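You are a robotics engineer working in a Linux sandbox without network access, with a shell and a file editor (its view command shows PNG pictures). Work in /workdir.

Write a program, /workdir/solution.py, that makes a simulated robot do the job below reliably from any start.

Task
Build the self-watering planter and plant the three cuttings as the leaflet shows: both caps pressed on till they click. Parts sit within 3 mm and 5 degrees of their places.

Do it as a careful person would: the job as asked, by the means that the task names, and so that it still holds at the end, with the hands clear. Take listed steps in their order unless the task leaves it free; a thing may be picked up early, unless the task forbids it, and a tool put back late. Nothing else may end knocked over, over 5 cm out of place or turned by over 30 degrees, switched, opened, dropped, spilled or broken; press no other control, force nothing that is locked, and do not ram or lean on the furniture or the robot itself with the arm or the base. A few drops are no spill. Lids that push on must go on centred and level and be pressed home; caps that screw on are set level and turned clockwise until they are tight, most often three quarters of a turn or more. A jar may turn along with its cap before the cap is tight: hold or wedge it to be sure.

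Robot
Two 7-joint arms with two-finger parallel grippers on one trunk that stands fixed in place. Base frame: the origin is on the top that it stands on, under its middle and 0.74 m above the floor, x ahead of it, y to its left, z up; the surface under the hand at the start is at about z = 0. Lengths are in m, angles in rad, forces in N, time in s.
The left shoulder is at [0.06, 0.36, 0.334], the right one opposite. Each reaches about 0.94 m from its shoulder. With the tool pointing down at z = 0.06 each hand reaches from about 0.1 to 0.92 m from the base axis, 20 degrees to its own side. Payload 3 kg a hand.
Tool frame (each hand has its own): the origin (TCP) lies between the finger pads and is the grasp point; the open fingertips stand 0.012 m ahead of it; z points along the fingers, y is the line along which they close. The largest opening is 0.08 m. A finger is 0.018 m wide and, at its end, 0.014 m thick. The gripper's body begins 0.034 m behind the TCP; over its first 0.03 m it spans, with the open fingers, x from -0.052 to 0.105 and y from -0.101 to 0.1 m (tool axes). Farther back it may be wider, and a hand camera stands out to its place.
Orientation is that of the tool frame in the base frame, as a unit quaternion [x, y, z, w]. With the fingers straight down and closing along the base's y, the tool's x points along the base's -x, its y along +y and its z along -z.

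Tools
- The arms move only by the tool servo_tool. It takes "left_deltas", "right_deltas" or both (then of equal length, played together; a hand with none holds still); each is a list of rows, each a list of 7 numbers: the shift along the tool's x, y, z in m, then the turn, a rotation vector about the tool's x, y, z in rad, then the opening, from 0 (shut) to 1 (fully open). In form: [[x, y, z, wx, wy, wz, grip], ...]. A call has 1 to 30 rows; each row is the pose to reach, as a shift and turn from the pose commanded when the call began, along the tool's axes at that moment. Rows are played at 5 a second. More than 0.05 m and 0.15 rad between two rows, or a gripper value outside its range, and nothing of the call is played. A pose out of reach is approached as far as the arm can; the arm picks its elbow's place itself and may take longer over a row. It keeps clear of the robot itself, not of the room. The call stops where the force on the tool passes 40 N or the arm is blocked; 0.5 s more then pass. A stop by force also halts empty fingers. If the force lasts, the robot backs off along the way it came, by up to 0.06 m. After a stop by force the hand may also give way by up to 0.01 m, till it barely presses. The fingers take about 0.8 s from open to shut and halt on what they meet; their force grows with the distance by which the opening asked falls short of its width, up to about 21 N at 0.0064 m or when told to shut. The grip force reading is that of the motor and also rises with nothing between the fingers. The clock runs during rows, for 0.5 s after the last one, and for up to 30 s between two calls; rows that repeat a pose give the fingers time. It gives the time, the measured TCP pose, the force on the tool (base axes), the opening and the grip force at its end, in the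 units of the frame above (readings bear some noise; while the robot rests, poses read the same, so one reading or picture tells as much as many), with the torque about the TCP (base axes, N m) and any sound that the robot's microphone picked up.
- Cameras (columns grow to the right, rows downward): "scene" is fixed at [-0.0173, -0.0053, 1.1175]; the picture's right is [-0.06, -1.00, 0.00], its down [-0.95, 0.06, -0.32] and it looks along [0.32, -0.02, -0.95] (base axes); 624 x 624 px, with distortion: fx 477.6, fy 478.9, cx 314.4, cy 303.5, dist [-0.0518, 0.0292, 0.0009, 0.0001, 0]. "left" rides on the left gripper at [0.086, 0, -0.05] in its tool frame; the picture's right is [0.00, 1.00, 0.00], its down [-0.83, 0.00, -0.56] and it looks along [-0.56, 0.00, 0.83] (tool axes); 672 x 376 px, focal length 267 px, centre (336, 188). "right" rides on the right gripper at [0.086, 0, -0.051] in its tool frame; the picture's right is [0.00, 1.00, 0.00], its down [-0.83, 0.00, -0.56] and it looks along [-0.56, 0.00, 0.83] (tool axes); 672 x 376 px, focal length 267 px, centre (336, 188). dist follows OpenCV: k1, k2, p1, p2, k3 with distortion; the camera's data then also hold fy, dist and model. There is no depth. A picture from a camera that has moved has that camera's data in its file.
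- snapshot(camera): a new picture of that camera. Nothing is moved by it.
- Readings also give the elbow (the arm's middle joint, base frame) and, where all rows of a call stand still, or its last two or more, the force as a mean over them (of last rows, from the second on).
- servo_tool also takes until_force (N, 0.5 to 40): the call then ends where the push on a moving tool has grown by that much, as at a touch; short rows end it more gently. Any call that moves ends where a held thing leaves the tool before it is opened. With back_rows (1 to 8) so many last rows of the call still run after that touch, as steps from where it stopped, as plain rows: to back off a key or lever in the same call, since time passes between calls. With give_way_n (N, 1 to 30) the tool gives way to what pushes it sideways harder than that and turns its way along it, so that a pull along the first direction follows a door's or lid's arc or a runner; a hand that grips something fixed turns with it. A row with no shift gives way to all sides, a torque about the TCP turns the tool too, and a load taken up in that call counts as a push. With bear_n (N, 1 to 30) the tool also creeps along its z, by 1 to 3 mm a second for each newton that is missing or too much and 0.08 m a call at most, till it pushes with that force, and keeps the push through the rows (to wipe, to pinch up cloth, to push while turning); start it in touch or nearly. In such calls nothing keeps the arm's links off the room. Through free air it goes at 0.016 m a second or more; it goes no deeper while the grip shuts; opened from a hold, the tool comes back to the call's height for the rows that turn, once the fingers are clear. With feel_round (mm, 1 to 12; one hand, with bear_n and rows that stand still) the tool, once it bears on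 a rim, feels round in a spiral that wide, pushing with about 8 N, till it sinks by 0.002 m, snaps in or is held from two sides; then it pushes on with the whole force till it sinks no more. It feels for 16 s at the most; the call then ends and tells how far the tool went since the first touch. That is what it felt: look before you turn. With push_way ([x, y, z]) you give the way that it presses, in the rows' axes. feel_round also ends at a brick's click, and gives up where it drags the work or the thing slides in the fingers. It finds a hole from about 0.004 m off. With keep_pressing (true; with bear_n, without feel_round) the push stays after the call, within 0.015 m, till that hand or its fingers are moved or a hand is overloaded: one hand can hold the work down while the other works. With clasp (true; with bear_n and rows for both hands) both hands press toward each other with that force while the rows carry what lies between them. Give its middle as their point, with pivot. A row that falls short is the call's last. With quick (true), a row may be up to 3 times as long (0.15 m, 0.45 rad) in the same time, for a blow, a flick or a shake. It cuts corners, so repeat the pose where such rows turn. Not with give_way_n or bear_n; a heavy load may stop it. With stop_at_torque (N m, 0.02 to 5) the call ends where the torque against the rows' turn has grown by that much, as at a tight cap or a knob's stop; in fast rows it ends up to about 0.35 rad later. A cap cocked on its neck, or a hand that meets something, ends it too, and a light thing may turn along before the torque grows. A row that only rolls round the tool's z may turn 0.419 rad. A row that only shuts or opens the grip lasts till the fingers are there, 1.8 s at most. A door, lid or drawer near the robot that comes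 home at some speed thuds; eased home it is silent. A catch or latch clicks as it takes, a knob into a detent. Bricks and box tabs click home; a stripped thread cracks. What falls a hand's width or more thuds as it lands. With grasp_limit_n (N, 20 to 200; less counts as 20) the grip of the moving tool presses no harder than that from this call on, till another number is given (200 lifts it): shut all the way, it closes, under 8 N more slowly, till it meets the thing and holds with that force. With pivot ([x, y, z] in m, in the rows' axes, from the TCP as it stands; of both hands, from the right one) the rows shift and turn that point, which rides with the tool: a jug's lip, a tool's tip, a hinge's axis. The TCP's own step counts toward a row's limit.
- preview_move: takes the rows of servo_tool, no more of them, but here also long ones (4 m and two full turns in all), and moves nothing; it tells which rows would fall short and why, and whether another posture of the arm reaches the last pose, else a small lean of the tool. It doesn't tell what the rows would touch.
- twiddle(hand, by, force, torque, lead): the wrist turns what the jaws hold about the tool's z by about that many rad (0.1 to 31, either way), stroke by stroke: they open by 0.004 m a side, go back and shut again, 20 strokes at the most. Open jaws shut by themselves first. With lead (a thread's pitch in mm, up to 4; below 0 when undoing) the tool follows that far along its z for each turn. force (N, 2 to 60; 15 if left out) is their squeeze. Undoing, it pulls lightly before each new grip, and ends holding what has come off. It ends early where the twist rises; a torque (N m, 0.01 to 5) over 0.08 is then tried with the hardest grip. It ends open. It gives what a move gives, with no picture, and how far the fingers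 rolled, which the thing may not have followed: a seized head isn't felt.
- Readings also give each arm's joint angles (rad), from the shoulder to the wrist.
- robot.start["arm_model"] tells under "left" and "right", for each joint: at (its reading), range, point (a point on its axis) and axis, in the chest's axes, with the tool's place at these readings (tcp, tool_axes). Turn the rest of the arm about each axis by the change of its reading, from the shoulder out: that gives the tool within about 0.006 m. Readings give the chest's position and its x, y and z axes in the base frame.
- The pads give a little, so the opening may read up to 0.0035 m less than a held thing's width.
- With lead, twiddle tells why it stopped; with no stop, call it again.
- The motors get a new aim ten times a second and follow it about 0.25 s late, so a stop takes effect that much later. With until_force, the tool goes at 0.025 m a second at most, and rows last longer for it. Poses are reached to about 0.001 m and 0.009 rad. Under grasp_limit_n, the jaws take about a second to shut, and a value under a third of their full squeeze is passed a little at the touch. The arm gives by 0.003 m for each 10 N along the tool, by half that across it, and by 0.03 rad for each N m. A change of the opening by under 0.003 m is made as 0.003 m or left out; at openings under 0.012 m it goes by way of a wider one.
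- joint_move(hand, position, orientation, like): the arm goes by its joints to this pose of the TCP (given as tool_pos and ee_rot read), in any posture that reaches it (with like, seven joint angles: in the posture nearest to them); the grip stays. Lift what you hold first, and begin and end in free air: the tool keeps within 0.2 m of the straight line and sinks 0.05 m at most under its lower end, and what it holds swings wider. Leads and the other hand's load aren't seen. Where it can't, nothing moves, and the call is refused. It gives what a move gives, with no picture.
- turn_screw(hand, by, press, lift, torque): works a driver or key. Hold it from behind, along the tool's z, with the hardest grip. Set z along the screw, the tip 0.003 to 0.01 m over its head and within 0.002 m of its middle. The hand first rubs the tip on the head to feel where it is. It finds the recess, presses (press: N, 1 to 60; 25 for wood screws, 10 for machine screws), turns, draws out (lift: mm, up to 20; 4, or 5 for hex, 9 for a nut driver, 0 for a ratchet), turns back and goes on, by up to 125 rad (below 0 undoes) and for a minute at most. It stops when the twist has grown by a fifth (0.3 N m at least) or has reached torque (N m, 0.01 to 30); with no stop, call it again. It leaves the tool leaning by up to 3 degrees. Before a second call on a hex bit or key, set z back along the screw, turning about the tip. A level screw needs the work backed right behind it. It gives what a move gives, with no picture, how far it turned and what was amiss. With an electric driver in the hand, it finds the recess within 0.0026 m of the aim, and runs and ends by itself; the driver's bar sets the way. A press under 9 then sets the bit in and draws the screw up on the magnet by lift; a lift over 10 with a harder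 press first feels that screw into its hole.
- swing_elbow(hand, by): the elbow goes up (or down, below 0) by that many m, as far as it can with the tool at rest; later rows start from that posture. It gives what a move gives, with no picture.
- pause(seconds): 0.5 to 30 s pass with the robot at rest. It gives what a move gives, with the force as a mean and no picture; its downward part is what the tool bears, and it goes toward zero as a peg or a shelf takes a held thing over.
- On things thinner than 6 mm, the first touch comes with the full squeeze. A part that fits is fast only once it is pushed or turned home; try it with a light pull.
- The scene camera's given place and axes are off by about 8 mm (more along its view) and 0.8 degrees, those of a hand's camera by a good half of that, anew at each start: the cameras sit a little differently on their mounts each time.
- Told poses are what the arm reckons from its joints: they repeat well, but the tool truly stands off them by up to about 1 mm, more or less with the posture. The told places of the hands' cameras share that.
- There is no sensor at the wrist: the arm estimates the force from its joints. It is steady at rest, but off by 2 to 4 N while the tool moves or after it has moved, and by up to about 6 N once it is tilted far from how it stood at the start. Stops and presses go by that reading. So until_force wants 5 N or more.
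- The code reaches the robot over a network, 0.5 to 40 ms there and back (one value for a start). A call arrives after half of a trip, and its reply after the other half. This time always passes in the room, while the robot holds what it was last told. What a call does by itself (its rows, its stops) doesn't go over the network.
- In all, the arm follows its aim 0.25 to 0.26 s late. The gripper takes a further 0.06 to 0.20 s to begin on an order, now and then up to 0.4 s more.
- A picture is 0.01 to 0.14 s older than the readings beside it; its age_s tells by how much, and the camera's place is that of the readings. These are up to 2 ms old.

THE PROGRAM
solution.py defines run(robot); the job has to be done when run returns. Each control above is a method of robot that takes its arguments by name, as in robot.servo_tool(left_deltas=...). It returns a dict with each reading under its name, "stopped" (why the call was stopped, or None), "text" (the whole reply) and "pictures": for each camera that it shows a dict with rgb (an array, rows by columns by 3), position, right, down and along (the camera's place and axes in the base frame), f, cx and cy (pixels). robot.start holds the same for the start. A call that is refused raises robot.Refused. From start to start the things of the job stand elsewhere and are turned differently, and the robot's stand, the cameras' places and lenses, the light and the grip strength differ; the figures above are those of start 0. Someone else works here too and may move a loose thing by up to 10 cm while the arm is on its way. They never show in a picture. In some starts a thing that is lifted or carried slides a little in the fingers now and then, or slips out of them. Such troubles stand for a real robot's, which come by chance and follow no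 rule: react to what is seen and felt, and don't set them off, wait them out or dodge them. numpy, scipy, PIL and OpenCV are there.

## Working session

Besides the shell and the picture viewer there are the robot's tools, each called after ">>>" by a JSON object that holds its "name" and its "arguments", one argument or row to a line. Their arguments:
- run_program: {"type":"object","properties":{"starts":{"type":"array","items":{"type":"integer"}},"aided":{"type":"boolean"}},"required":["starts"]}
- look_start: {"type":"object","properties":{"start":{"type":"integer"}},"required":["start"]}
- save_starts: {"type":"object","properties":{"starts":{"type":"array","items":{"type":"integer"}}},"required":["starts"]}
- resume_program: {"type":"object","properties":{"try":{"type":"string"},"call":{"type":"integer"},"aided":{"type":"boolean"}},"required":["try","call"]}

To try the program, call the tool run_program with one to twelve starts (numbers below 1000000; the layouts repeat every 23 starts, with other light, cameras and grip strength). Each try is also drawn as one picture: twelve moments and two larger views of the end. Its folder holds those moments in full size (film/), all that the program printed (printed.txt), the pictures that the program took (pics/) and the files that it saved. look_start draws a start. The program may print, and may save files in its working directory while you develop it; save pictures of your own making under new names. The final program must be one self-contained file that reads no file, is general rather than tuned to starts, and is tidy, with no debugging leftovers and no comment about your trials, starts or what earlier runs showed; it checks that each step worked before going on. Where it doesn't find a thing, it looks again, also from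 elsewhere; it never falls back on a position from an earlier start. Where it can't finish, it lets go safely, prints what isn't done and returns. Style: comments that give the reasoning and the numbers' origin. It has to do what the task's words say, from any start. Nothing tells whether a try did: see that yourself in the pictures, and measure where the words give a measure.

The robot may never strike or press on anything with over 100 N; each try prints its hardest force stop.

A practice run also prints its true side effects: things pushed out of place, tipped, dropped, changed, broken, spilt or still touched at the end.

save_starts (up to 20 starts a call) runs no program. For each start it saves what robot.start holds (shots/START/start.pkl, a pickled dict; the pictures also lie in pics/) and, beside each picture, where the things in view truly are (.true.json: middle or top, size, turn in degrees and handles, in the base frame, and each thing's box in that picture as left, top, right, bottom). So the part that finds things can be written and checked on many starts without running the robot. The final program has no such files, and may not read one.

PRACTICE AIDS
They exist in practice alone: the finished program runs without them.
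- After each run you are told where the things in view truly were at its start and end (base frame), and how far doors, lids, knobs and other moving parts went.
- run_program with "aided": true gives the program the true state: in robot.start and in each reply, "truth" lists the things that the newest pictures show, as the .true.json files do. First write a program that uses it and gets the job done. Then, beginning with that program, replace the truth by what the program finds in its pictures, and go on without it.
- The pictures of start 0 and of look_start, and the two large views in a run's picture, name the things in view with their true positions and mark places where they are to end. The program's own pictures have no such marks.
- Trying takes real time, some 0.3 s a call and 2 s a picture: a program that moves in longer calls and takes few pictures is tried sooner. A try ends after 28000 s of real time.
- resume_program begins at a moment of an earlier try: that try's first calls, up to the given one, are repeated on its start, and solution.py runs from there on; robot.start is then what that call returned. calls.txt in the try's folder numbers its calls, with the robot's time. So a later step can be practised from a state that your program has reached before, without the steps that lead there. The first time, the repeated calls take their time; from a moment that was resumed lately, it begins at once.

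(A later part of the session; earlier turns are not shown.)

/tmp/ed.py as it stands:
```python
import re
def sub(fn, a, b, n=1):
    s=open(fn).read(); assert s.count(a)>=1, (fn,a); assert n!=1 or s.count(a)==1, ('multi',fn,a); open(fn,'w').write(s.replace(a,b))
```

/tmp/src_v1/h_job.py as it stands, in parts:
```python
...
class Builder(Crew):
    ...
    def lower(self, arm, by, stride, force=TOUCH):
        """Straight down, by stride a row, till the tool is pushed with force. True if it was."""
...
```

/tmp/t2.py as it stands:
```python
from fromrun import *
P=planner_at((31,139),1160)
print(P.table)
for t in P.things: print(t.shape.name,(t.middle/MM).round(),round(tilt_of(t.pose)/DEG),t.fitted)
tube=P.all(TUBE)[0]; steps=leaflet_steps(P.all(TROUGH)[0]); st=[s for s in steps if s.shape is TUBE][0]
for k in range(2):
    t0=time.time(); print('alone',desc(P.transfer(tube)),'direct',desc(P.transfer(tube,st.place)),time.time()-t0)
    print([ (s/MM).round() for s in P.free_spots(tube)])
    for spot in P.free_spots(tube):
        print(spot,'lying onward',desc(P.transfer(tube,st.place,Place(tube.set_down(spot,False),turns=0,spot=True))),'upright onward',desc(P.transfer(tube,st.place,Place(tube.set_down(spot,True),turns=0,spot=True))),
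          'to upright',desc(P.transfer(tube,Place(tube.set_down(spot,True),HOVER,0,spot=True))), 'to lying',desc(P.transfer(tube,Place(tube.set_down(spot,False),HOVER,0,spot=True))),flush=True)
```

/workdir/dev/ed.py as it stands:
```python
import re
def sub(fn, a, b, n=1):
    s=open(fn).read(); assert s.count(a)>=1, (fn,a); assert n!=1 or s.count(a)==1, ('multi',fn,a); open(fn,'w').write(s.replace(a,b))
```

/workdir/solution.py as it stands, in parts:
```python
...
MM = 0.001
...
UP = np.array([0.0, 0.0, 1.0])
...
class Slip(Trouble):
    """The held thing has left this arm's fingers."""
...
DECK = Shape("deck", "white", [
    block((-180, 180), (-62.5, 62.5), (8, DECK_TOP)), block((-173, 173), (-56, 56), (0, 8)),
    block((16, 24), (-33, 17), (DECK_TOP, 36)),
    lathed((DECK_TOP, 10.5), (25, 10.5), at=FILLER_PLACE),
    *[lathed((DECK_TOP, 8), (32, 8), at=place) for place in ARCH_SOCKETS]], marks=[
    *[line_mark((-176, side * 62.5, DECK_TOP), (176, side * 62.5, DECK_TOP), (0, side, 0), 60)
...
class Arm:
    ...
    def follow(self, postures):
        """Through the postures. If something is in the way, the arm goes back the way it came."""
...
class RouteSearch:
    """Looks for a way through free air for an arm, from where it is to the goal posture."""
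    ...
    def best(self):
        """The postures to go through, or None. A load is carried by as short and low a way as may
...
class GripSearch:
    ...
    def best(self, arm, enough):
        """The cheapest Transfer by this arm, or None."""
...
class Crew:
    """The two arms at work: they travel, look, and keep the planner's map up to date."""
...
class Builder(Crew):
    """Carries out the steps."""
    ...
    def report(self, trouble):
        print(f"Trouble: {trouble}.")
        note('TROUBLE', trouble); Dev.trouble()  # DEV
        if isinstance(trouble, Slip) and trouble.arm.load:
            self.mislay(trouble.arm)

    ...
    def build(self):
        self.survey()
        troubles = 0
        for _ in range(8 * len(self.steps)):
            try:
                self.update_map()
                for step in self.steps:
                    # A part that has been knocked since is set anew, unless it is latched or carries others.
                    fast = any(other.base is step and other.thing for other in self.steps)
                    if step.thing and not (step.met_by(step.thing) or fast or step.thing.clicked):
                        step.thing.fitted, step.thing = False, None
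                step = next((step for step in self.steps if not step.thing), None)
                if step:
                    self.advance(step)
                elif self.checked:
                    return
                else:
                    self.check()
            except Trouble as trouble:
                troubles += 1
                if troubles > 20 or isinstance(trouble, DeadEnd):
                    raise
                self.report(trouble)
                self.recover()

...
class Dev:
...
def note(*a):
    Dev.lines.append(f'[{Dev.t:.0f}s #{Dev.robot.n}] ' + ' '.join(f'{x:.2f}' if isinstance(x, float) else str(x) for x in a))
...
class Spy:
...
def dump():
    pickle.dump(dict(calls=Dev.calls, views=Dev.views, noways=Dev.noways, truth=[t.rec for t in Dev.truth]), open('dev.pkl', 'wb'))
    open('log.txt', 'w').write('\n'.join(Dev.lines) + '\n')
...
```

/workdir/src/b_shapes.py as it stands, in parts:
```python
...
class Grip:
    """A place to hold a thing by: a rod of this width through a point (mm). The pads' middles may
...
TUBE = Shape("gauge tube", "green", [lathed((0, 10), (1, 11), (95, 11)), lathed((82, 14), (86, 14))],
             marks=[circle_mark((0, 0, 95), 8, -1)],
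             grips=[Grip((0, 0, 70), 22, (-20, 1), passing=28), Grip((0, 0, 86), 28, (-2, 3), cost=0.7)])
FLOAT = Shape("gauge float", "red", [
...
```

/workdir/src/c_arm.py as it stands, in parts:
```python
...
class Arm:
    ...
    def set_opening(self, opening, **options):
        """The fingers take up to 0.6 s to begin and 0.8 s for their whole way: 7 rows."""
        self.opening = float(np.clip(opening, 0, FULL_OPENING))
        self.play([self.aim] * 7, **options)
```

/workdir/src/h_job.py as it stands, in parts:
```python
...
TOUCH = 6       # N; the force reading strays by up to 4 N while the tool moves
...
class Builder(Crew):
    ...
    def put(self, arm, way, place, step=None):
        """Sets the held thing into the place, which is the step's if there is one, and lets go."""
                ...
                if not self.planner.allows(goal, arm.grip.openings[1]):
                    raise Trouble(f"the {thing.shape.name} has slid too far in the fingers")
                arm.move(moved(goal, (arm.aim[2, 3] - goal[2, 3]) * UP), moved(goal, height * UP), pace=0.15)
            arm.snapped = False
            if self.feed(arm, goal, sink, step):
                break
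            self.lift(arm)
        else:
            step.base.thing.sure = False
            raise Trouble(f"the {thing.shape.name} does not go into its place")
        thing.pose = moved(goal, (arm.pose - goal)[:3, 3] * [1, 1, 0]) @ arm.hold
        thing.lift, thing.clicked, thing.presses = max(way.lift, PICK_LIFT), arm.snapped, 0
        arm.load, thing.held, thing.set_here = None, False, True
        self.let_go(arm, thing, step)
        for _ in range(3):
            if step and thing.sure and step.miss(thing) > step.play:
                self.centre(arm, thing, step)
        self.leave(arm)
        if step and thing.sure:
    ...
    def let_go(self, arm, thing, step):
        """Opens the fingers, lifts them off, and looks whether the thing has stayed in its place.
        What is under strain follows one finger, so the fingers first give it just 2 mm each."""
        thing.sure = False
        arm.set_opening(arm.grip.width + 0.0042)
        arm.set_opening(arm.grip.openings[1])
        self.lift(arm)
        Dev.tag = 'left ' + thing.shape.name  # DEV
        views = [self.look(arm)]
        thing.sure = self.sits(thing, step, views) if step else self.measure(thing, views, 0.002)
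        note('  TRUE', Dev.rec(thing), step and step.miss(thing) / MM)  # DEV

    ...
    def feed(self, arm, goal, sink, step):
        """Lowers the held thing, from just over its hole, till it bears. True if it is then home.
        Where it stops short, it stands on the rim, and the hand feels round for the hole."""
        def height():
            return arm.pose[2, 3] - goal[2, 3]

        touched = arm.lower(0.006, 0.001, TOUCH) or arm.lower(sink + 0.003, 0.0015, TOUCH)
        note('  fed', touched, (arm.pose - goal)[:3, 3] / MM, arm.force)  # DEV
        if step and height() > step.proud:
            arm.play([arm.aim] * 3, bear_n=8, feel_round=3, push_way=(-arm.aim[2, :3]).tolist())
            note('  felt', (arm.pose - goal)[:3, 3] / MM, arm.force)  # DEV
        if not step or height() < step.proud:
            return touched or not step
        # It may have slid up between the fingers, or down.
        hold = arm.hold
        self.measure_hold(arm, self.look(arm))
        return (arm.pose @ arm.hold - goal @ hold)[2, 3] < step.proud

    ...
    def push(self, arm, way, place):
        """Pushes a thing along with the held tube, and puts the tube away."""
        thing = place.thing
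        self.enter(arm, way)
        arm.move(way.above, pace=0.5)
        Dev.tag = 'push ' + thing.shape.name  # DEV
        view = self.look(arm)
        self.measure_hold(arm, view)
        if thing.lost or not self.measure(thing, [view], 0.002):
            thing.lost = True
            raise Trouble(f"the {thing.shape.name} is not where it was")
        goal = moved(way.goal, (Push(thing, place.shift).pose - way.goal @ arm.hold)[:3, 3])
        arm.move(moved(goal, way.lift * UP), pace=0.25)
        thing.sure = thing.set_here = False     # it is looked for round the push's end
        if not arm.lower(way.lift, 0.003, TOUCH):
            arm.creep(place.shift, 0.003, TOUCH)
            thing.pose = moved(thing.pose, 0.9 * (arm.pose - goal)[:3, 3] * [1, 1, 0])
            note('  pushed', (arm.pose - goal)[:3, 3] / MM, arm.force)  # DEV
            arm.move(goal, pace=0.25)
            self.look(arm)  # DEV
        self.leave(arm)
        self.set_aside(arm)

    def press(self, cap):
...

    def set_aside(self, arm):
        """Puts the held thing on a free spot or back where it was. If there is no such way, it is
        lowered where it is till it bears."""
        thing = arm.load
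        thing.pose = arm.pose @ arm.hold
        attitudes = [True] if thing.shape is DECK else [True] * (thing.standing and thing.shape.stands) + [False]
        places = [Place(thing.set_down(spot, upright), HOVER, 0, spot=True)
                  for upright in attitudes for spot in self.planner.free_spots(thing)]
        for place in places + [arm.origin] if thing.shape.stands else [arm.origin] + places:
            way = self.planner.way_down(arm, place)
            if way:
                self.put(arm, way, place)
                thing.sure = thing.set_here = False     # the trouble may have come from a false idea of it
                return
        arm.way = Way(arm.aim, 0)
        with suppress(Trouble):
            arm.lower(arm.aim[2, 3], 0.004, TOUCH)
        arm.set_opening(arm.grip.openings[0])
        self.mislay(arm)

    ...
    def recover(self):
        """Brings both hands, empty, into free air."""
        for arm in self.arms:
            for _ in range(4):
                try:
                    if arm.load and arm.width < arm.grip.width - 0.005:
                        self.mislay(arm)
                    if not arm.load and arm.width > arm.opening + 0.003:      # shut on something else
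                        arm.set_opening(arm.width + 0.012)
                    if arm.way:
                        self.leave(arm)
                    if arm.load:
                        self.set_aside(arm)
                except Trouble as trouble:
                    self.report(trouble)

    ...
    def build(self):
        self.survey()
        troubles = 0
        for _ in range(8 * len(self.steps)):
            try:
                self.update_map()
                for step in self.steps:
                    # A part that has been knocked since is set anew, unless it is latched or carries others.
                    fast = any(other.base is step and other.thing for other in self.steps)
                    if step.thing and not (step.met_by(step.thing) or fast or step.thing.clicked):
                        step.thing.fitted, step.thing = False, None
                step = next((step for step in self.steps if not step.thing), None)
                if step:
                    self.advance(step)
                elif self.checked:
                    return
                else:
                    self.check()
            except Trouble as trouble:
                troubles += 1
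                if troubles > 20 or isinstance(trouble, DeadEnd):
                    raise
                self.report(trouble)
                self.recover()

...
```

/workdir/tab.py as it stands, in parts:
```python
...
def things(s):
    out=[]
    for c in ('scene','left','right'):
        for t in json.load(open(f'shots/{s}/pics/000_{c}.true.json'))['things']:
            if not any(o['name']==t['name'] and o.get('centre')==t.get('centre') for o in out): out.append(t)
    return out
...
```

```bash
cd /workdir && for f in runs/0{2,3}*/log.txt; do n=$(grep -c "left the tool" $f); if [ $n -gt 0 ]; then echo "$f $n picks=$(grep -c PLAN $f)"; grep -B400 "left the tool" $f | grep "PLAN\|left the tool" | grep -B1 "left the tool" | cut -c1-130; fi; done; ls runs | wc -l; grep -l "slipped" runs/029*/printed.txt
```

```text
runs/021_start6/log.txt 2 picks=17
[235s #170] PLAN wick right [462.2  -2.1  18. ] g 0 p-1y-31 p-1y93 0.15 True
[264s #188] STOP joint_move stopped (right hand): the held thing left the tool; the commanded pose is now the measured one
[264s #188] SOUND joint_move heard: thud stopped (right hand): the held thing left the tool; the commanded po
runs/022_start10/log.txt 3 picks=15
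[836s #550] PLAN pot right [ 683.9 -224.9   20. ] g 0 p-4y-31 p-4y127 0.64 True
[860s #567] STOP servo_tool stopped in row 5 (right hand): the held thing left the tool; the commanded pose is now the measured on
--
[1049s #687] PLAN gauge cap left [372.  640.8  15.1] g 0 p-1y46 p89y-92 1.70 True
[1080s #705] STOP joint_move stopped (left hand): the held thing left the tool; the commanded pose is now the measured one
[1080s #705] SOUND joint_move heard: thud stopped (left hand): the held thing left the tool; the commanded pos
runs/022_start19/log.txt 1 picks=19
[991s #629] PLAN gauge cap left [263.8 419.9  15. ] g 0 p33y-14 p33y-150 3.77 [459.5 225.6  15.1]
[1038s #648] STOP servo_tool stopped in row 5 (left hand): the held thing left the tool; the commanded pose is now the measured on
runs/022_start8/log.txt 1 picks=20
[916s #583] PLAN gauge float right [ 234.8 -390.5   57. ] g 0 p50y-34 p50y73 1.44 True
[949s #600] STOP joint_move stopped (right hand): the held thing left the tool; the commanded pose is now the measured one
runs/024_start33/log.txt 1 picks=7
[648s #422] PLAN deck left [682.7 716.8  13.2] g 0 p35y166 p34y-0 0.39 True
[678s #441] STOP joint_move stopped (left hand): the held thing left the tool; the commanded pose is now the measured one
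runs/024_start38/log.txt 2 picks=21
[1106s #704] PLAN cutting right [ 232.6 -740.2   60. ] g 0 p1y-38 p1y-135 1.73 [296. 103.   0.]
[1144s #725] STOP joint_move stopped (right hand): the held thing left the tool; the commanded pose is now the measured one
[1194s #766] PLAN cutting right [532.  -49.8  21.9] g 0 p22y-173 p22y174 4.12 [236.4 106.5  15.7]
[1245s #782] STOP joint_move stopped (right hand): the held thing left the tool; the commanded pose is now the measured one
runs/031_start139/log.txt 3 picks=20
[721s #448] PLAN deck left [363.4 619.4  18. ] g 0 p-19y-100 p-19y180 0.71 True
[746s #464] STOP servo_tool stopped in row 5 (left hand): the held thing left the tool; the commanded pose is now the measured one
--
[974s #608] PLAN filler cap left [173.3 424.6  10. ] g 0 p53y58 p53y-116 3.66 True
[1042s #632] STOP servo_tool stopped in row 3 (left hand): the held thing left the tool; the commanded pose is now the measured on
--
[1731s #1074] PLAN gauge tube right [ 560.9 -179.9   12.7] g 1 p-11y-73 p80y-79 5.36 True
[1776s #1086] STOP servo_tool stopped in row 6 (right hand): the held thing left the tool; the commanded pose is now the measured 
119
```

```bash
cd /workdir && cat > /tmp/e2.py <<'E'
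from ed import sub
H='/workdir/src/h_job.py'
sub(H,'''        else:
            step.base.thing.sure = False
            raise Trouble''','''        else:
            if step:
                step.base.thing.sure = False
            raise Trouble''')
sub(H,'''        arm.set_opening(arm.grip.width + 0.0042)
        arm.set_opening(arm.grip.openings[1])
''','''        arm.set_opening(arm.grip.width + 0.0042)
        if thing.shape is TUBE and thing.standing and not step:
            arm.lower(0.003, 0.001, TOUCH)      # if its collar rests on the pads, it stays hanging on one
        arm.set_opening(arm.grip.openings[1])
''')
sub(H,'''        touched = arm.lower(0.006, 0.001, TOUCH) or''','''        proud = step.proud if step else 0.004
        touched = arm.lower(0.006, 0.001, TOUCH) or''')
sub(H,"if step and height() > step.proud:","if height() > proud:")
sub(H,"if not step or height() < step.proud:","if height() < proud:")
sub(H,"[2, 3] < step.proud","[2, 3] < proud")
sub(H,'''    def set_aside(self, arm):
        """Puts the held thing on a free spot or back where it was. If there is no such way, it is
        lowered where it is till it bears."""''','''    def set_aside(self, arm, skip=0):
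        """Puts the held thing on a free spot or back where it was, passing over so many of these
        places. If there is no such way, it is lowered where it is till it bears."""''')
sub(H,'''            if way:
                self.put(arm, way, place)
                thing.sure = thing.set_here = False     # the trouble may have come from a false idea of it
                return
''','''            skip -= bool(way)
            if skip < 0:
                self.put(arm, way, place)
                thing.sure = thing.set_here = False     # the trouble may have come from a false idea of it
                return
''')
sub(H,'''            for _ in range(4):
                try:
                    if arm.load and''','''            for attempt in range(4):
                try:
                    if arm.load and''')
sub(H,'''                        self.set_aside(arm)
                except''','''                        self.set_aside(arm, attempt if attempt < 3 else np.inf)
                except''')
sub('/workdir/src/b_shapes.py','''passing=28), Grip((0, 0, 86), 28, (-2, 3), cost=0.7)])''','''passing=28), Grip((0, 0, 86), 28, (-2, 3), cost=0.7),
                    Grip((0, 0, 35), 22, (-28, 12), cost=1.5)])''')
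E
./py /tmp/e2.py; export OMP_NUM_THREADS=1; ./py /tmp/t2.py | tail -12
```

```text
alone r42/42g2=1.9 direct None 20.251519441604614
[array([ 564., -181.,    0.]), array([464.,  99.,   0.]), array([464., 219.,   0.]), array([ 564., -301.,    0.])]
[ 0.56 -0.18  0.  ] lying onward r48/-39g1=1.7 upright onward r1/1g0=0.3 to upright None to lying r42/42g2=2.2
[0.46 0.1  0.  ] lying onward l-26/63g1=2.2 upright onward l0/0g0=0.2 to upright None to lying r26/26g2=2.4
[0.46 0.22 0.  ] lying onward l-27/60g1=2.0 upright onward l-1/-1g0=0.3 to upright None to lying r28/28g2=2.5
[ 0.56 -0.3   0.  ] lying onward r47/-41g1=1.8 upright onward r0/0g0=0.2 to upright None to lying r35/35g2=2.1
alone r42/42g2=1.9 direct None 17.757027864456177
[array([ 564., -181.,    0.]), array([464.,  99.,   0.]), array([464., 219.,   0.]), array([ 564., -301.,    0.])]
[ 0.56 -0.18  0.  ] lying onward r47/-40g1=1.8 upright onward r1/1g0=0.4 to upright None to lying r41/41g2=2.1
[0.46 0.1  0.  ] lying onward l-25/64g1=2.2 upright onward l1/1g0=0.2 to upright None to lying r24/24g2=2.6
[0.46 0.22 0.  ] lying onward l46/-42g1=2.6 upright onward l1/1g0=0.3 to upright None to lying r24/24g2=2.5
[ 0.56 -0.3   0.  ] lying onward r48/-39g1=1.8 upright onward r0/0g0=0.2 to upright None to lying r35/35g2=2.1
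```

```bash
cd /workdir && cat > dev/r_drop.py <<'E'
# drop parts on their way (first carry of each part, with some chance); go on without what cannot be recovered
Dev.most_calls, Dev.most_troubles = 3200, 40
_travel = Crew.travel; _done = set(); Dev.chance = 0.5
def travel(self, arm, joints, pose=None):
    if not hasattr(Dev, 'rnd'): Dev.rnd = np.random.default_rng(int(abs(self.robot.start['left_tool_pos'][0]) * 1e4 + self.robot.start['pictures']['left']['rgb'].sum()))
    if arm.load and id(arm.load) not in _done:
        _done.add(id(arm.load))
        many = sum(t.shape is arm.load.shape for t in self.things)
        if Dev.rnd.uniform() < Dev.chance / many ** 0.6:
            route = RouteSearch(self.planner, arm, joints).best()
            if route:
                pts = np.vstack([np.linspace(a, b, 20) for a, b in zip([arm.joints, *route], route)])
                k = Dev.rnd.integers(len(pts))
                arm.follow([*route[:k // 20], pts[k]])
                note('DROP', arm.load.shape.name, (arm.pose @ arm.hold)[:3, 3] / MM)
                try: arm.set_opening(arm.width + 0.012)
                except Trouble: pass
                arm.set_opening(0)
                raise Slip(arm)
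    return _travel(self, arm, joints, pose)
Crew.travel = travel
def give_up(self, shape, why):
    note('GIVE UP', shape.name, why)
    gone = [s for s in self.steps if s.shape is shape and not s.thing][-1:]
    for s in self.steps:
        if s.base in gone: gone.append(s)
    self.steps = [s for s in self.steps if s not in gone]
_update = Crew.update_map
def update_map(self):
    try: _update(self)
    except DeadEnd as e:
        for t in [t for t in self.things if t.lost or not t.sure]:
            if t.shape.large: raise
            self.things.remove(t); give_up(self, t.shape, e)
Crew.update_map = update_map
_advance = Builder.advance; _fails = {}
def advance(self, step):
    try: _advance(self, step)
    except Trouble as e:
        _fails[id(step)] = _fails.get(id(step), 0) + 1
        if _fails[id(step)] >= 6 and step.shape is not DECK: give_up(self, step.shape, e)
        raise
Builder.advance = advance
import inspect as _i
_run = run
def run(robot):
    t0 = time.process_time()
    try: _run(Spy(robot))
    except Exception: note(traceback.format_exc()); print(Dev.lines[-1][-900:])
    note('cpu', time.process_time() - t0, 'MB', Dev.mem()); dump()
E
./build dev/r_drop.py && sed -i 's/troubles > 20 or/troubles > 60 or/; s/range(8 \* len(self.steps))/range(200)/; s/^        print(f"Trouble: {trouble}.")$/        pass/' solution.py
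```

```text
2636 solution.py
```

>>> {"name": "run_program", "arguments": {
  "starts": [2,3,4,5,7,11],
  "aided": true
}}

```text
start 2: the program ran to its end; ended at 1937 s after 1221 calls; force stops 0; side effects: none; picture: runs/032_start2/film.png
truly, at the start (base frame, m): planter deck middle [0.4, 0.496, 0.018], turned 0.0 degrees; wick middle [0.132, -0.057, 0.018], turned -101.0 degrees; inner pot middle [0.414, 0.262, 0.02], turned 30.0 degrees; pothos cutting middle [0.128, 0.163, 0.06], turned -4.0 degrees; wick middle [0.539, -0.087, 0.018], turned 0.0 degrees; inner pot middle [0.422, 0.38, 0.02], turned -178.0 degrees; pothos cutting middle [0.321, -0.146, 0.065], turned -5.0 degrees; wick middle [0.07, -0.228, 0.018], turned 77.0 degrees; inner pot middle [0.489, 0.081, 0.02], turned -166.0 degrees; pothos cutting middle [0.534, -0.259, 0.06], turned 145.0 degrees; gauge tube middle [0.098, 0.042, 0.048], turned 172.0 degrees; gauge float middle [0.235, -0.19, 0.058], turned -90.0 degrees; cane arch middle [0.415, -0.082, 0.092], turned -90.0 degrees; cane arch middle [0.415, -0.207, 0.092], turned -90.0 degrees; filler cap middle [0.339, 0.637, 0.01], turned -70.0 degrees; gauge cap middle [0.19, 0.631, 0.015], turned 144.0 degrees
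truly, at the end (base frame, m): planter deck middle [0.296, 0.201, 0.071], turned -90.0 degrees; inner pot middle [0.288, 0.315, 0.06], turned -3.0 degrees; pothos cutting middle [0.286, 0.224, 0.104], turned -89.0 degrees; wick middle [0.287, 0.315, 0.026], turned -10.0 degrees; inner pot middle [0.288, 0.225, 0.06], turned 35.0 degrees; pothos cutting middle [0.286, 0.135, 0.104], turned -91.0 degrees; inner pot middle [0.288, 0.135, 0.06], turned 145.0 degrees; pothos cutting middle [0.288, 0.314, 0.104], turned -90.0 degrees; gauge tube middle [0.267, 0.061, 0.056], turned 113.0 degrees; gauge float middle [0.267, 0.06, 0.065], turned -81.0 degrees; cane arch middle [0.342, 0.305, 0.152], turned 90.0 degrees; cane arch middle [0.341, 0.166, 0.152], turned -90.0 degrees; filler cap middle [0.323, 0.061, 0.077], turned -175.0 degrees; gauge cap middle [0.267, 0.061, 0.114], turned -162.0 degrees
The planter is built and planted.

start 3: the program ran to its end; ended at 2297 s after 1320 calls; force stops 0; side effects: none; picture: runs/032_start3/film.png
truly, at the start (base frame, m): planter deck middle [0.37, 0.185, 0.018], turned -2.0 degrees; wick middle [0.459, -0.273, 0.018], turned 166.0 degrees; inner pot middle [0.167, 0.059, 0.02], turned -14.0 degrees; wick middle [0.432, -0.141, 0.018], turned 103.0 degrees; inner pot middle [0.443, -0.043, 0.02], turned 143.0 degrees; pothos cutting middle [0.445, -0.642, 0.06], turned 14.0 degrees; wick middle [0.157, -0.269, 0.018], turned -14.0 degrees; inner pot middle [0.113, -0.129, 0.02], turned -88.0 degrees; pothos cutting middle [0.509, -0.451, 0.06], turned -9.0 degrees; gauge tube middle [0.201, -0.135, 0.048], turned -95.0 degrees; cane arch middle [0.415, -0.382, 0.092], turned -90.0 degrees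; cane arch middle [0.415, -0.507, 0.092], turned -90.0 degrees; filler cap middle [0.282, 0.373, 0.01], turned 20.0 degrees; gauge cap middle [0.507, 0.305, 0.015], turned -46.0 degrees; leaflet middle [0.639, -0.195, 0.133], turned -92.0 degrees; parts board middle [0.33, -0.445, 0.015], turned -90.0 degrees
truly, at the end (base frame, m): planter deck middle [0.299, -0.098, 0.071], turned -91.0 degrees; wick middle [0.29, -0.163, 0.026], turned -107.0 degrees; inner pot middle [0.294, 0.018, 0.06], turned -140.0 degrees; pothos cutting middle [0.291, -0.074, 0.104], turned -90.0 degrees; inner pot middle [0.292, -0.072, 0.06], turned -114.0 degrees; pothos cutting middle [0.289, -0.163, 0.104], turned -91.0 degrees; inner pot middle [0.29, -0.163, 0.06], turned -150.0 degrees; pothos cutting middle [0.293, 0.016, 0.104], turned -92.0 degrees; gauge tube middle [0.268, -0.237, 0.056], turned -132.0 degrees; gauge float middle [0.268, -0.236, 0.065], turned -160.0 degrees; cane arch middle [0.462, -0.162, 0.004], turned 120.0 degrees; cane arch middle [0.346, 0.006, 0.153], turned -91.0 degrees; filler cap middle [0.324, -0.238, 0.077], turned 162.0 degrees; gauge cap middle [0.268, -0.237, 0.114], turned 3.0 degrees
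The planter is built and planted.

start 4: the program ran to its end; ended at 1871 s after 1213 calls; force stops 0; side effects: none; picture: runs/032_start4/film.png
truly, at the start (base frame, m): planter deck middle [0.33, 0.459, 0.018], turned -178.0 degrees; wick middle [0.518, -0.034, 0.018], turned 6.0 degrees; inner pot middle [0.427, 0.172, 0.02], turned -59.0 degrees; pothos cutting middle [0.529, -0.255, 0.06], turned -166.0 degrees; wick middle [0.506, -0.09, 0.018], turned -116.0 degrees; inner pot middle [0.412, 0.322, 0.02], turned -114.0 degrees; pothos cutting middle [0.117, 0.09, 0.06], turned 156.0 degrees; wick middle [0.112, -0.235, 0.018], turned 138.0 degrees; inner pot middle [0.441, -0.002, 0.02], turned 10.0 degrees; pothos cutting middle [0.48, -0.334, 0.06], turned 173.0 degrees; gauge tube middle [0.119, -0.109, 0.048], turned -178.0 degrees; gauge float middle [0.235, -0.29, 0.058], turned -90.0 degrees; cane arch middle [0.415, -0.183, 0.092], turned -90.0 degrees; cane arch middle [0.415, -0.308, 0.092], turned -90.0 degrees; filler cap middle [0.096, 0.238, 0.01], turned 150.0 degrees; gauge cap middle [0.358, 0.584, 0.015], turned 128.0 degrees
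truly, at the end (base frame, m): planter deck middle [0.295, 0.099, 0.071], turned -90.0 degrees; inner pot middle [0.287, 0.214, 0.06], turned -131.0 degrees; pothos cutting middle [0.285, 0.213, 0.104], turned -91.0 degrees; inner pot middle [0.286, 0.034, 0.06], turned 87.0 degrees; pothos cutting middle [0.16, 0.264, 0.016], turned -168.0 degrees; wick middle [0.287, 0.035, 0.026], turned 91.0 degrees; inner pot middle [0.286, 0.125, 0.06], turned -70.0 degrees; pothos cutting middle [0.285, 0.124, 0.104], turned -90.0 degrees; gauge tube middle [0.267, -0.041, 0.056], turned -138.0 degrees; cane arch middle [0.342, 0.204, 0.152], turned -90.0 degrees; cane arch middle [0.341, 0.064, 0.153], turned -90.0 degrees; filler cap middle [0.322, -0.041, 0.077], turned -126.0 degrees; gauge cap middle [0.267, -0.041, 0.114], turned 142.0 degrees
The planter is built and planted.

start 5: the program ran to its end; ended at 2808 s after 1702 calls; force stops 2, the hardest at 44 N; side effects: none; picture: runs/032_start5/film.png
truly, at the start (base frame, m): planter deck middle [0.395, 0.382, 0.018], turned -1.0 degrees; wick middle [0.395, 0.017, 0.018], turned 106.0 degrees; pothos cutting middle [0.497, -0.102, 0.06], turned -60.0 degrees; wick middle [0.181, 0.147, 0.018], turned -123.0 degrees; inner pot middle [0.115, 0.176, 0.02], turned -54.0 degrees; pothos cutting middle [0.358, -0.42, 0.06], turned -168.0 degrees; wick middle [0.094, -0.215, 0.018], turned -93.0 degrees; inner pot middle [0.486, -0.004, 0.02], turned 147.0 degrees; pothos cutting middle [0.526, -0.319, 0.06], turned -129.0 degrees; gauge tube middle [0.275, -0.382, 0.048], turned -100.0 degrees; gauge float middle [0.235, -0.29, 0.058], turned -90.0 degrees; cane arch middle [0.415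, -0.182, 0.092], turned -90.0 degrees; cane arch middle [0.415, -0.307, 0.092], turned -90.0 degrees; gauge cap middle [0.435, 0.175, 0.015], turned -147.0 degrees; leaflet middle [0.663, 0.049, 0.133], turned -90.0 degrees; parts board middle [0.33, -0.245, 0.015], turned -90.0 degrees
truly, at the end (base frame, m): planter deck middle [0.273, 0.108, 0.078], turned -89.0 degrees; inner pot middle [0.264, 0.134, 0.067], turned -15.0 degrees; pothos cutting middle [0.266, 0.223, 0.111], turned -78.0 degrees; inner pot middle [0.269, 0.04, 0.081], turned 110.0 degrees; pothos cutting middle [0.389, -0.021, 0.021], turned 157.0 degrees; inner pot middle [0.265, 0.224, 0.067], turned -163.0 degrees; pothos cutting middle [0.272, 0.135, 0.1], turned -81.0 degrees; gauge tube middle [0.251, -0.034, 0.056], turned 104.0 degrees; gauge float middle [0.247, -0.033, 0.064], turned -43.0 degrees; cane arch middle [0.185, 0.229, 0.056], turned -98.0 degrees; cane arch middle [0.324, 0.074, 0.16], turned -89.0 degrees; filler cap middle [0.303, -0.031, 0.084], turned 164.0 degrees; gauge cap middle [0.234, -0.03, 0.112], turned -64.0 degrees
The planter is built and planted.

start 7: the program ran to its end; ended at 1195 s after 725 calls; force stops 0; side effects: none; picture: runs/032_start7/film.png
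truly, at the start (base frame, m): planter deck middle [0.379, 0.4, 0.018], turned 4.0 degrees; inner pot middle [0.488, 0.137, 0.02], turned 20.0 degrees; pothos cutting middle [0.318, -0.153, 0.065], turned -22.0 degrees; wick middle [0.145, -0.268, 0.018], turned 121.0 degrees; inner pot middle [0.488, 0.011, 0.02], turned -14.0 degrees; pothos cutting middle [0.096, -0.147, 0.06], turned -2.0 degrees; inner pot middle [0.408, -0.015, 0.02], turned 176.0 degrees; pothos cutting middle [0.248, -0.376, 0.06], turned 114.0 degrees; gauge tube middle [0.504, -0.219, 0.048], turned 123.0 degrees; gauge float middle [0.227, -0.279, 0.058], turned -92.0 degrees; cane arch middle [0.411, -0.178, 0.092], turned -92.0 degrees; cane arch middle [0.407, -0.303, 0.092], turned -92.0 degrees; filler cap middle [0.147, 0.1, 0.01], turned -101.0 degrees; gauge cap middle [0.421, 0.562, 0.015], turned -108.0 degrees; leaflet middle [0.654, 0.057, 0.133], turned -90.0 degrees; parts board middle [0.324, -0.237, 0.015], turned -92.0 degrees
truly, at the end (base frame, m): planter deck middle [0.307, 0.1, 0.075], turned -90.0 degrees; inner pot middle [0.488, 0.137, 0.02], turned 20.0 degrees; pothos cutting middle [0.318, -0.153, 0.065], turned -22.0 degrees; inner pot middle [0.488, 0.011, 0.02], turned -14.0 degrees; pothos cutting middle [0.627, -0.283, 0.06], turned 159.0 degrees; inner pot middle [0.408, -0.015, 0.02], turned 176.0 degrees; pothos cutting middle [0.248, -0.376, 0.06], turned 114.0 degrees; gauge tube middle [0.263, -0.281, 0.067], turned 127.0 degrees; gauge float middle [0.227, -0.279, 0.058], turned -92.0 degrees; cane arch middle [0.411, -0.178, 0.092], turned -92.0 degrees; cane arch middle [0.407, -0.303, 0.092], turned -92.0 degrees; filler cap middle [0.147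, 0.1, 0.01], turned -101.0 degrees; gauge cap middle [0.421, 0.562, 0.015], turned -108.0 degrees
Not done: deck, filler cap, pot, pot, pot, gauge tube, gauge float, gauge cap, cane arch, cane arch, cutting, cutting, cutting.

start 11: the program ran to its end; ended at 4632 s after 3200 calls; force stops 0; side effects: none; picture: runs/032_start11/film.png
truly, at the start (base frame, m): planter deck middle [0.42, 0.405, 0.018], turned 2.0 degrees; wick middle [0.335, -0.448, 0.018], turned -128.0 degrees; inner pot middle [0.175, 0.042, 0.02], turned -42.0 degrees; pothos cutting middle [0.057, -0.211, 0.06], turned -64.0 degrees; wick middle [0.431, -0.025, 0.018], turned 76.0 degrees; inner pot middle [0.425, 0.052, 0.02], turned 12.0 degrees; pothos cutting middle [0.584, -0.313, 0.06], turned 101.0 degrees; wick middle [0.4, -0.425, 0.018], turned 79.0 degrees; inner pot middle [0.499, -0.085, 0.02], turned 171.0 degrees; pothos cutting middle [0.322, -0.33, 0.065], turned 10.0 degrees; gauge tube middle [0.505, -0.23, 0.048], turned -138.0 degrees; gauge float middle [0.235, -0.29, 0.058], turned -90.0 degrees; cane arch middle [0.415, -0.183, 0.092], turned -90.0 degrees; cane arch middle [0.415, -0.308, 0.092], turned -90.0 degrees; filler cap middle [0.411, 0.257, 0.01], turned 14.0 degrees; gauge cap middle [0.324, 0.558, 0.015], turned 155.0 degrees
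truly, at the end (base frame, m): planter deck middle [0.296, 0.1, 0.071], turned -90.0 degrees; wick middle [0.287, 0.125, 0.026], turned -15.0 degrees; inner pot middle [0.288, 0.125, 0.06], turned -121.0 degrees; pothos cutting middle [0.057, -0.211, 0.06], turned -64.0 degrees; wick middle [0.282, 0.208, 0.062], turned 55.0 degrees; inner pot middle [0.288, 0.216, 0.06], turned -53.0 degrees; pothos cutting middle [0.584, -0.313, 0.06], turned 101.0 degrees; inner pot middle [0.288, 0.036, 0.06], turned -104.0 degrees; pothos cutting middle [0.322, -0.33, 0.065], turned 10.0 degrees; gauge tube middle [0.268, -0.04, 0.056], turned -66.0 degrees; gauge float middle [0.268, -0.04, 0.065], turned -117.0 degrees; cane arch middle [0.36, -0.068, 0.056], turned -107.0 degrees; cane arch middle [0.415, -0.307, 0.092], turned -90.0 degrees; filler cap middle [0.324, -0.04, 0.078], turned 38.0 degrees; gauge cap middle [0.268, -0.04, 0.114], turned -24.0 degrees; parts board middle [0.33, -0.245, 0.015], turned -90.0 degrees
File "solution.py", line 2606, in travel
    return _travel(self, arm, joints, pose)
  File "solution.py", line 1846, in travel
    arm.follow(route)
    ~~~~~~~~~~^^^^^^^
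  File "solution.py", line 633, in follow
    self.swing(like)
    ~~~~~~~~~~^^^^^^
  File "solution.py", line 617, in swing
    self.read(self.robot.joint_move(
              ~~~~~~~~~~~~~~~~~~~~~^
        hand=self.side, position=poses[-1, :3, 3].tolist(), like=like.tolist(),
        ^^^^^^^^^^^^^^^^^^^^^^^^^^^^^^^^^^^^^^^^^^^^^^^^^^^^^^^^^^^^^^^^^^^^^^^
        orientation=Rotation.from_matrix(poses[-1, :3, :3]).as_quat().tolist()))
        ^^^^^^^^^^^^^^^^^^^^^^^^^^^^^^^^^^^^^^^^^^^^^^^^^^^^^^^^^^^^^^^^^^^^^^^
  File "solution.py", line 2541, in call
    if s.n > Dev.most_calls: raise RuntimeError('dev cap on calls')
                             ^^^^^^^^^^^^^^^^^^^^^^^^^^^^^^^^^^^^^^
RuntimeError: dev cap on calls
```

```bash
cd /workdir; for s in 2 3 4 5 7; do echo "== $s"; grep "DROP\|TROUBLE\|GIVE\|inspect \|\] find \|STOP" runs/032_start$s/log.txt | grep -v "slipped out\|left the tool" | awk '/DROP/{p=1} p' | cut -c1-170 | head -42; done
```

```text
== 2
[296s #210] DROP wick [278.4 313.2 122.6]
[330s #235] find wick [294. 247.  13.] False 1.80/0.55@294,247,13/62 1.80/0.53@293,246,11/111 [ 0.3  0.4 -0.8] tilt 62.3/90
[363s #260] inspect wick 5 [294. 245.  13.] 1.60/0.54@293,245,13/75 1.58/0.54@293,245,10/107 [-0.4 -1.7 -0.8] tilt 75.4/90
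[501s #327] STOP servo_tool stopped in row 3 (left hand): it sank and bears again, or is held from two sides; the commanded pose is now the measured one
[635s #380] TROUBLE the fingers did not close on the wick
[677s #412] inspect wick 5 [ 576. -143.    6.] 1.95/0.67@575,-142,6/89 1.91/0.67@575,-142,6/90 [-0.1 -0.6  0.2] tilt 89.5/90
[862s #499] DROP deck [347.5 337.8  88.6]
[884s #515] find deck [348. 337.  71.] True 1.79/0.41@348,337,71/0 1.21/0.41@348,337,71/0 [ 0.5 -0.6  0.1] tilt 0.0/0 yaw -45.5/-45.0
[1153s #697] DROP gauge tube [239.7  65.7 112.5]
[1180s #718] find gauge tube [246.  47. 113.] True 1.61/0.36@245,47,113/0 1.58/0.34@245,47,113/0 [-0.2  0.   0.3] tilt 0.0/0
[1263s #770] DROP gauge float [268.3  34.2 170.1]
[1289s #790] find gauge float [270.  35.  50.] True 1.38/0.39@269,34,49/0 1.07/0.27@266,36,49/4 [ -0.3  -0.  -68.4] tilt 0.3/0
[1302s #799] TROUBLE the fingers met something on their way to the gauge float
[1335s #825] inspect gauge float 5 [270.  34. 119.] 1.54/0.44@269,34,118/0 1.10/0.35@269,34,46/1 [-0.2  0.1  0.7] tilt 0.0/0
[1423s #878] DROP gauge cap [299.8  87.  150.3]
[1447s #896] find gauge cap [310.  89.  85.] False 1.13/0.15@309,89,84/0 1.07/0.15@309,89,81/179 [-0.1  0.2  0.9] tilt 0.0/0
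[1474s #918] inspect gauge cap 5 [309.  89.  85.] 1.41/0.28@309,88,85/0 1.31/0.24@309,88,85/0 [-0.8 -0.2  1.2] tilt 0.0/0
[1555s #971] TROUBLE something is not where it was
[1578s #989] find cane arch [412. -82.  92.] False 1.54/0.38@411,-82,92/3 [ 0.7 -0.3 -0.6] tilt 3.0/3 yaw -90.2/-90.0
[1613s #1015] inspect cane arch 5 [411. -83.  92.] 1.39/0.31@410,-82,92/2 [-0.1 -0.7 -0.5] tilt 2.7/3 yaw -90.1/-90.0
== 3
[364s #244] DROP wick [ 393.3 -147.4  109.6]
[387s #263] find wick [ 387. -111.    8.] False 2.13/0.60@386,-111,8/98 2.07/0.60@386,-110,8/80 [-0.5  0.9  2.4] tilt 98.3/90
[418s #287] inspect wick 5 [ 386. -111.    6.] 1.91/0.62@386,-110,6/91 1.87/0.62@386,-110,6/89 [-0.6  1.2  0.3] tilt 91.2/90
[474s #306] DROP wick [ 283.6 -131.8  111.9]
[506s #329] find wick [ 285. -131.   26.] True 1.82/0.50@284,-130,25/0 1.75/0.46@284,-130,25/0 [-0.4  0.3 -0.1] tilt 0.0/0
[607s #378] DROP gauge tube [ 202.4 -137.7   96.2]
[637s #401] find gauge tube [ 150. -185.   14.] False 1.76/0.44@149,-185,13/89 1.44/0.44@150,-184,14/91 [ 0.7 -0.1  0.9] tilt 89.8/88
[672s #427] inspect gauge tube 5 [ 149. -186.   13.] 1.77/0.45@149,-186,12/88 1.25/0.45@150,-187,15/92 [ 0.5 -1.2 -0.2] tilt 88.0/88
[982s #598] DROP pot [270.2  23.3 124.2]
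[1015s #621] find pot [287.  16.  71.] True 1.59/0.57@286,15,70/0 1.59/0.57@288,14,85/177 [ 3.5  0.6 -3.1] tilt 0.0/42
[1038s #634] TROUBLE the fingers did not close on the pot
[1068s #657] inspect pot 5 [293.  19.  60.] 1.91/0.59@292,18,59/0 1.70/0.49@292,18,59/0 [-0.3  0.8 -0.2] tilt 0.0/0
[1374s #834] DROP gauge float [ 307.1 -416.4  114.9]
[1396s #851] find gauge float [ 307. -416.   72.] True 2.21/0.60@306,-415,72/0 1.96/0.47@306,-415,72/0 [-0.3  0.   0.3] tilt 0.0/0
[1576s #947] DROP cane arch [ 439.2 -156.2  132.5]
[1598s #963] find cane arch [ 381. -209.    5.] False 1.00/0.21@381,-208,4/89 0.81/0.15@601,-126,16/90 [-80.9 -46.5   0.8] tilt 89.6/90 yaw -60.0/120.0
[1622s #982] inspect cane arch 5 [ 348. -125.   13.] 1.11/0.26@348,-125,13/90 0.90/0.14@487,-148,4/89 [-113.5   36.9    9.1] tilt 90.1/90 yaw -60.1/120.0
[1674s #1007] STOP servo_tool stopped in row 3 (right hand): it sank and bears again, or is held from two sides; the commanded pose is now the measured one
[1698s #1021] TROUBLE no grip is to be had on the cane arch
[1756s #1044] inspect cane arch 5 [ 313. -148.   25.] 0.89/0.16@313,-147,25/86 [-148.8   14.1   21.2] tilt 86.9/90 yaw -60.9/120.0
[1756s #1044] TROUBLE no grip is to be had on the cane arch
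[1812s #1067] inspect cane arch 5 [ 342. -127.   10.] 1.01/0.20@342,-127,9/90 [-119.9   34.7    5.8] tilt 90.1/90 yaw -60.1/120.0
[1812s #1067] TROUBLE no grip is to be had on the cane arch
[1869s #1092] inspect cane arch 5 [ 317. -145.   15.] 0.91/0.13@316,-145,14/83 [-145.5   16.7   10.7] tilt 83.9/90 yaw 121.8/120.0
[1869s #1092] TROUBLE no grip is to be had on the cane arch
[1928s #1116] inspect cane arch 5 [ 323. -138.    5.] 1.15/0.20@323,-137,4/89 [-138.6   24.     0.9] tilt 89.8/90 yaw -60.1/120.0
[1928s #1116] TROUBLE no grip is to be had on the cane arch
[2014s #1155] inspect cane arch 5 [ 350. -122.    6.] 1.00/0.19@350,-122,6/90 [-111.8   39.6    2.3] tilt 90.2/90 yaw -60.4/120.0
[2014s #1155] GIVE UP cane arch no grip is to be had on the cane arch
[2014s #1155] TROUBLE no grip is to be had on the cane arch
[2077s #1182] inspect cane arch 5 [ 345. -125.    7.] 1.12/0.21@344,-125,7/90 [-117.2   36.8    3.4] tilt 90.4/90 yaw -60.2/120.0
== 4
[374s #261] DROP wick [ 148.8 -205.3   93.1]
[403s #283] find wick [ 148. -205.   18.] True 2.20/0.70@148,-204,18/0 2.17/0.70@148,-205,18/179 [-0.9 -0.9  0. ] tilt 0.0/0
[498s #339] DROP deck [325.6 174.8 116.4]
[521s #357] find deck [331. 176.  71.] True 1.52/0.29@330,175,71/0 0.96/0.29@330,175,71/0 [-0.2 -0.3  0.5] tilt 0.0/0 yaw -42.7/-43.0
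[872s #573] DROP gauge float [ 244.6 -265.3  113.8]
[900s #596] find gauge float [ 243. -266.   73.] True 2.09/0.58@243,-265,73/0 1.85/0.46@243,-265,73/0 [-0.7 -0.9  1.1] tilt 0.0/0
[981s #645] DROP gauge cap [383.8 467.4  69.6]
[1004s #663] find gauge cap [536. 506.  15.] False 1.55/0.40@536,506,15/90 1.47/0.40@536,505,15/90 [-0.9  0.1  0.1] tilt 90.4/90
[1042s #693] inspect gauge cap 7 [537. 506.  15.] 1.95/0.44@536,505,15/89 1.53/0.44@537,504,15/90 [-0.4 -0.1  0.1] tilt 89.7/90
[1212s #809] DROP cutting [206.  171.2  94.9]
[1250s #838] find cutting [160. 263.  17.] False 1.37/0.34@160,262,17/93 1.21/0.42@169,223,60/0 [ 0.1 -1.   1.3] tilt 93.7/93 yaw -168.6/-168.0
[1302s #875] inspect cutting 5 [161. 263.  17.] 1.56/0.42@160,263,17/93 0.74/0.29@168,224,60/0 [ 0.7 -0.9  1.5] tilt 93.2/93 yaw -167.8/-168.0
[1397s #930] DROP cutting [284.5 127.  149.6]
[1428s #952] find cutting [277. 125.  60.] False 1.05/0.26@276,124,60/0 0.78/0.17@305,136,56/39 [ -8.1   0.6 -44. ] tilt 0.0/0 yaw -127.4/-90.0
[1462s #979] inspect cutting 5 [285. 125. 105.] 1.41/0.26@285,124,104/0 0.72/0.20@278,164,56/38 [0.1 0.7 0.7] tilt 0.0/0 yaw -90.9/-90.0
[1462s #979] TROUBLE no grip is to be had on the cutting
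[1515s #1008] inspect cutting 5 [160. 263.  17.] 1.52/0.41@160,263,17/93 0.76/0.30@166,219,60/0 [ 0.4 -0.7  1.5] tilt 93.2/93 yaw -167.8/-168.0
[1515s #1008] TROUBLE no grip is to be had on the cutting
[1586s #1048] inspect cutting 5 [161. 263.  18.] 1.47/0.41@160,263,17/92 [ 0.8 -0.7  1.6] tilt 92.9/93 yaw -167.9/-168.0
[1586s #1048] TROUBLE no grip is to be had on the cutting
[1640s #1082] inspect cutting 5 [161. 264.  17.] 1.45/0.39@160,263,17/93 [ 0.6 -0.5  1.4] tilt 93.4/93 yaw -167.8/-168.0
[1640s #1082] TROUBLE no grip is to be had on the cutting
[1695s #1112] inspect cutting 5 [160. 264.  17.] 1.38/0.38@160,263,17/93 0.87/0.32@169,182,15/97 [ 0.4 -0.4  1.4] tilt 93.4/93 yaw -167.5/-168.0
[1695s #1112] TROUBLE no grip is to be had on the cutting
[1772s #1155] inspect cutting 5 [160. 263.  17.] 1.43/0.37@160,263,17/93 0.63/0.26@170,181,17/101 [ 0.5 -1.   1.4] tilt 93.4/93 yaw -167.7/-168.0
[1772s #1155] GIVE UP cutting no grip is to be had on the cutting
[1772s #1155] TROUBLE no grip is to be had on the cutting
[1837s #1191] inspect cutting 5 [160. 264.  17.] 1.49/0.37@160,263,17/93 0.72/0.28@163,219,60/0 [ 0.3 -0.4  1.5] tilt 93.2/93 yaw -167.9/-168.0
== 5
[564s #377] DROP pot [220.6 179.5 114.4]
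[600s #403] find pot [155. 267.  25.] False 1.31/0.48@155,266,24/169 1.27/0.47@158,262,20/0 [ 2.5  1.6 -0.1] tilt 169.1/71
[636s #430] inspect pot 5 [152. 265.  25.] 1.80/0.55@152,264,25/70 1.25/0.55@156,267,32/107 [-1.  -0.2  0.4] tilt 71.0/71
[722s #479] DROP pot [292.1 111.6 125.7]
[746s #497] find pot [285. 131.  70.] True 1.78/0.59@284,130,70/0 1.69/0.59@283,126,83/170 [-0.4  7.6 -3.8] tilt 0.0/41
[772s #512] TROUBLE the fingers did not close on the pot
[814s #542] inspect pot 5 [283. 128.  60.] 2.04/0.58@283,128,60/0 1.84/0.48@283,128,60/0 [-0.7  0.4  0.5] tilt 0.0/0
[876s #563] DROP gauge tube [349.5   3.7 127.5]
[904s #585] find gauge tube [298.   4.  78.] False 1.56/0.38@297,3,77/87 1.42/0.40@331,0,47/179 [-0.4  1.  -0.2] tilt 87.9/88
[932s #606] inspect gauge tube 5 [298.   3.  78.] 1.16/0.34@297,2,78/84 1.08/0.38@263,6,47/0 [-0.1 -0.1  0.2] tilt 84.3/88
[1046s #665] inspect pot 5 [461.  25.  25.] 1.79/0.56@461,25,25/71 1.61/0.49@461,25,25/72 [-0.7  0.5  0.3] tilt 71.3/71
[1275s #782] DROP gauge cap [389.3  21.  155.3]
[1305s #803] find gauge cap None None  None
[1423s #884] find gauge cap [251. 480.  17.] False 1.21/0.30@250,480,16/83 1.12/0.30@249,473,19/0 [1.6 0.3 2. ] tilt 83.6/90
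[1463s #913] inspect gauge cap 7 [249. 481.  15.] 1.72/0.47@249,480,15/90 1.46/0.47@248,479,15/89 [0.5 0.8 0.1] tilt 90.5/90
[1800s #1109] DROP cutting [325.4 139.7 246.5]
[1825s #1128] find cutting [334. 135.  60.] False 1.18/0.39@334,135,60/0 1.13/0.36@320,149,59/30 [ 43.4   8.2 -29. ] tilt 0.0/80 yaw -139.2/-82.0
[1859s #1155] inspect cutting 5 [330. 137.  60.] 1.32/0.48@330,136,60/0 1.03/0.34@300,132,62/117 [ 39.5  10.  -29. ] tilt 0.0/80 yaw -133.3/-82.0
[1892s #1173] DROP cutting [357.8  -3.9 279.1]
[1913s #1190] find cutting [453.  32.  15.] False 1.43/0.36@453,32,14/98 0.88/0.31@416,17,60/0 [-1.6  3.2 -1.1] tilt 98.9/99 yaw -67.3/-68.0
[1948s #1215] inspect cutting 5 [453.  31.  15.] 1.42/0.35@453,31,14/98 0.74/0.28@414,15,60/0 [-1.7  2.2 -1.1] tilt 98.9/99 yaw -67.2/-68.0
[2119s #1281] STOP servo_tool stopped in row 20 (right hand): the force on the tool passed its limit at 44 N (the readings are from after the stop); the commanded pose is
[2119s #1281] TROUBLE the right hand was stopped: stopped in row 20 (right hand): the force on the tool passed its limit at 44 N (the readings are from after the stop); t
[2190s #1330] inspect cutting 5 [389. -21.  19.] 1.36/0.34@388,-21,19/89 0.84/0.32@407,16,60/0 [-0.  -0.3 -1.7] tilt 89.4/89 yaw 157.5/157.0
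[2190s #1330] TROUBLE no grip is to be had on the cutting
[2257s #1360] inspect cutting 5 [308. 140.  54.] 1.05/0.41@307,139,54/43 1.04/0.38@296,122,62/109 [ 14.7  10.5 -34.9] tilt 43.0/80 yaw -145.5/-83.0
[2257s #1360] TROUBLE no grip is to be had on the cutting
[2323s #1390] inspect cutting 5 [317. 115.  56.] 1.03/0.37@316,115,56/38 1.03/0.38@332,140,60/0 [ 23.9 -13.9 -32.8] tilt 38.6/80 yaw -165.4/-83.0
[2323s #1390] GIVE UP cutting no grip is to be had on the cutting
[2323s #1390] TROUBLE no grip is to be had on the cutting
[2381s #1413] inspect cutting 5 [325. 125.  60.] 1.16/0.39@325,124,60/0 0.86/0.26@314,105,70/98 [ 32.4  -4.5 -29. ] tilt 0.0/80 yaw -141.4/-83.0
[2417s #1418] STOP servo_tool stopped in row 4 (left hand): the force on the tool passed its limit at 40 N (the readings are from after the stop); the commanded pose is n
[2417s #1418] GIVE UP cutting the left hand was stopped: stopped in row 4 (left hand): the force on the tool passed its limit at 40 N (the readings are from after the sto
[2417s #1418] TROUBLE the left hand was stopped: stopped in row 4 (left hand): the force on the tool passed its limit at 40 N (the readings are from after the stop); the 
[2466s #1456] inspect deck 5 None 0.08/-0.14@291,108,55/0 [17.3 -4.2 -7. ] tilt 0.0/0 yaw -90.0/-89.0
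[2575s #1536] find deck None None  None
[2662s #1601] find deck None None  None
[2801s #1698] find deck None None  None
[2804s #1700] TROUBLE the deck is not to be found
== 7
[658s #365] DROP gauge tube [ 266.8 -283.3  178.5]
[686s #385] find gauge tube [ 263. -280.   66.] True 1.53/0.37@263,-280,66/0 1.50/0.36@263,-280,66/0 [ 0.3  0.9 -0.6] tilt 0.0/0
[839s #467] DROP deck [307.  100.7 123.7]
[859s #484] find deck None None  None
[975s #568] find deck None None 0.70/0.22@293,99,18/0 0.66/0.22@290,95,39/8 None
[1098s #656] find deck None None 0.57/0.19@294,96,18/0 0.56/0.19@290,100,18/0 None
[1186s #721] find deck None None 0.59/0.19@301,102,18/0 0.59/0.19@301,100,18/0 None
[1186s #721] TROUBLE the deck is not to be found
```

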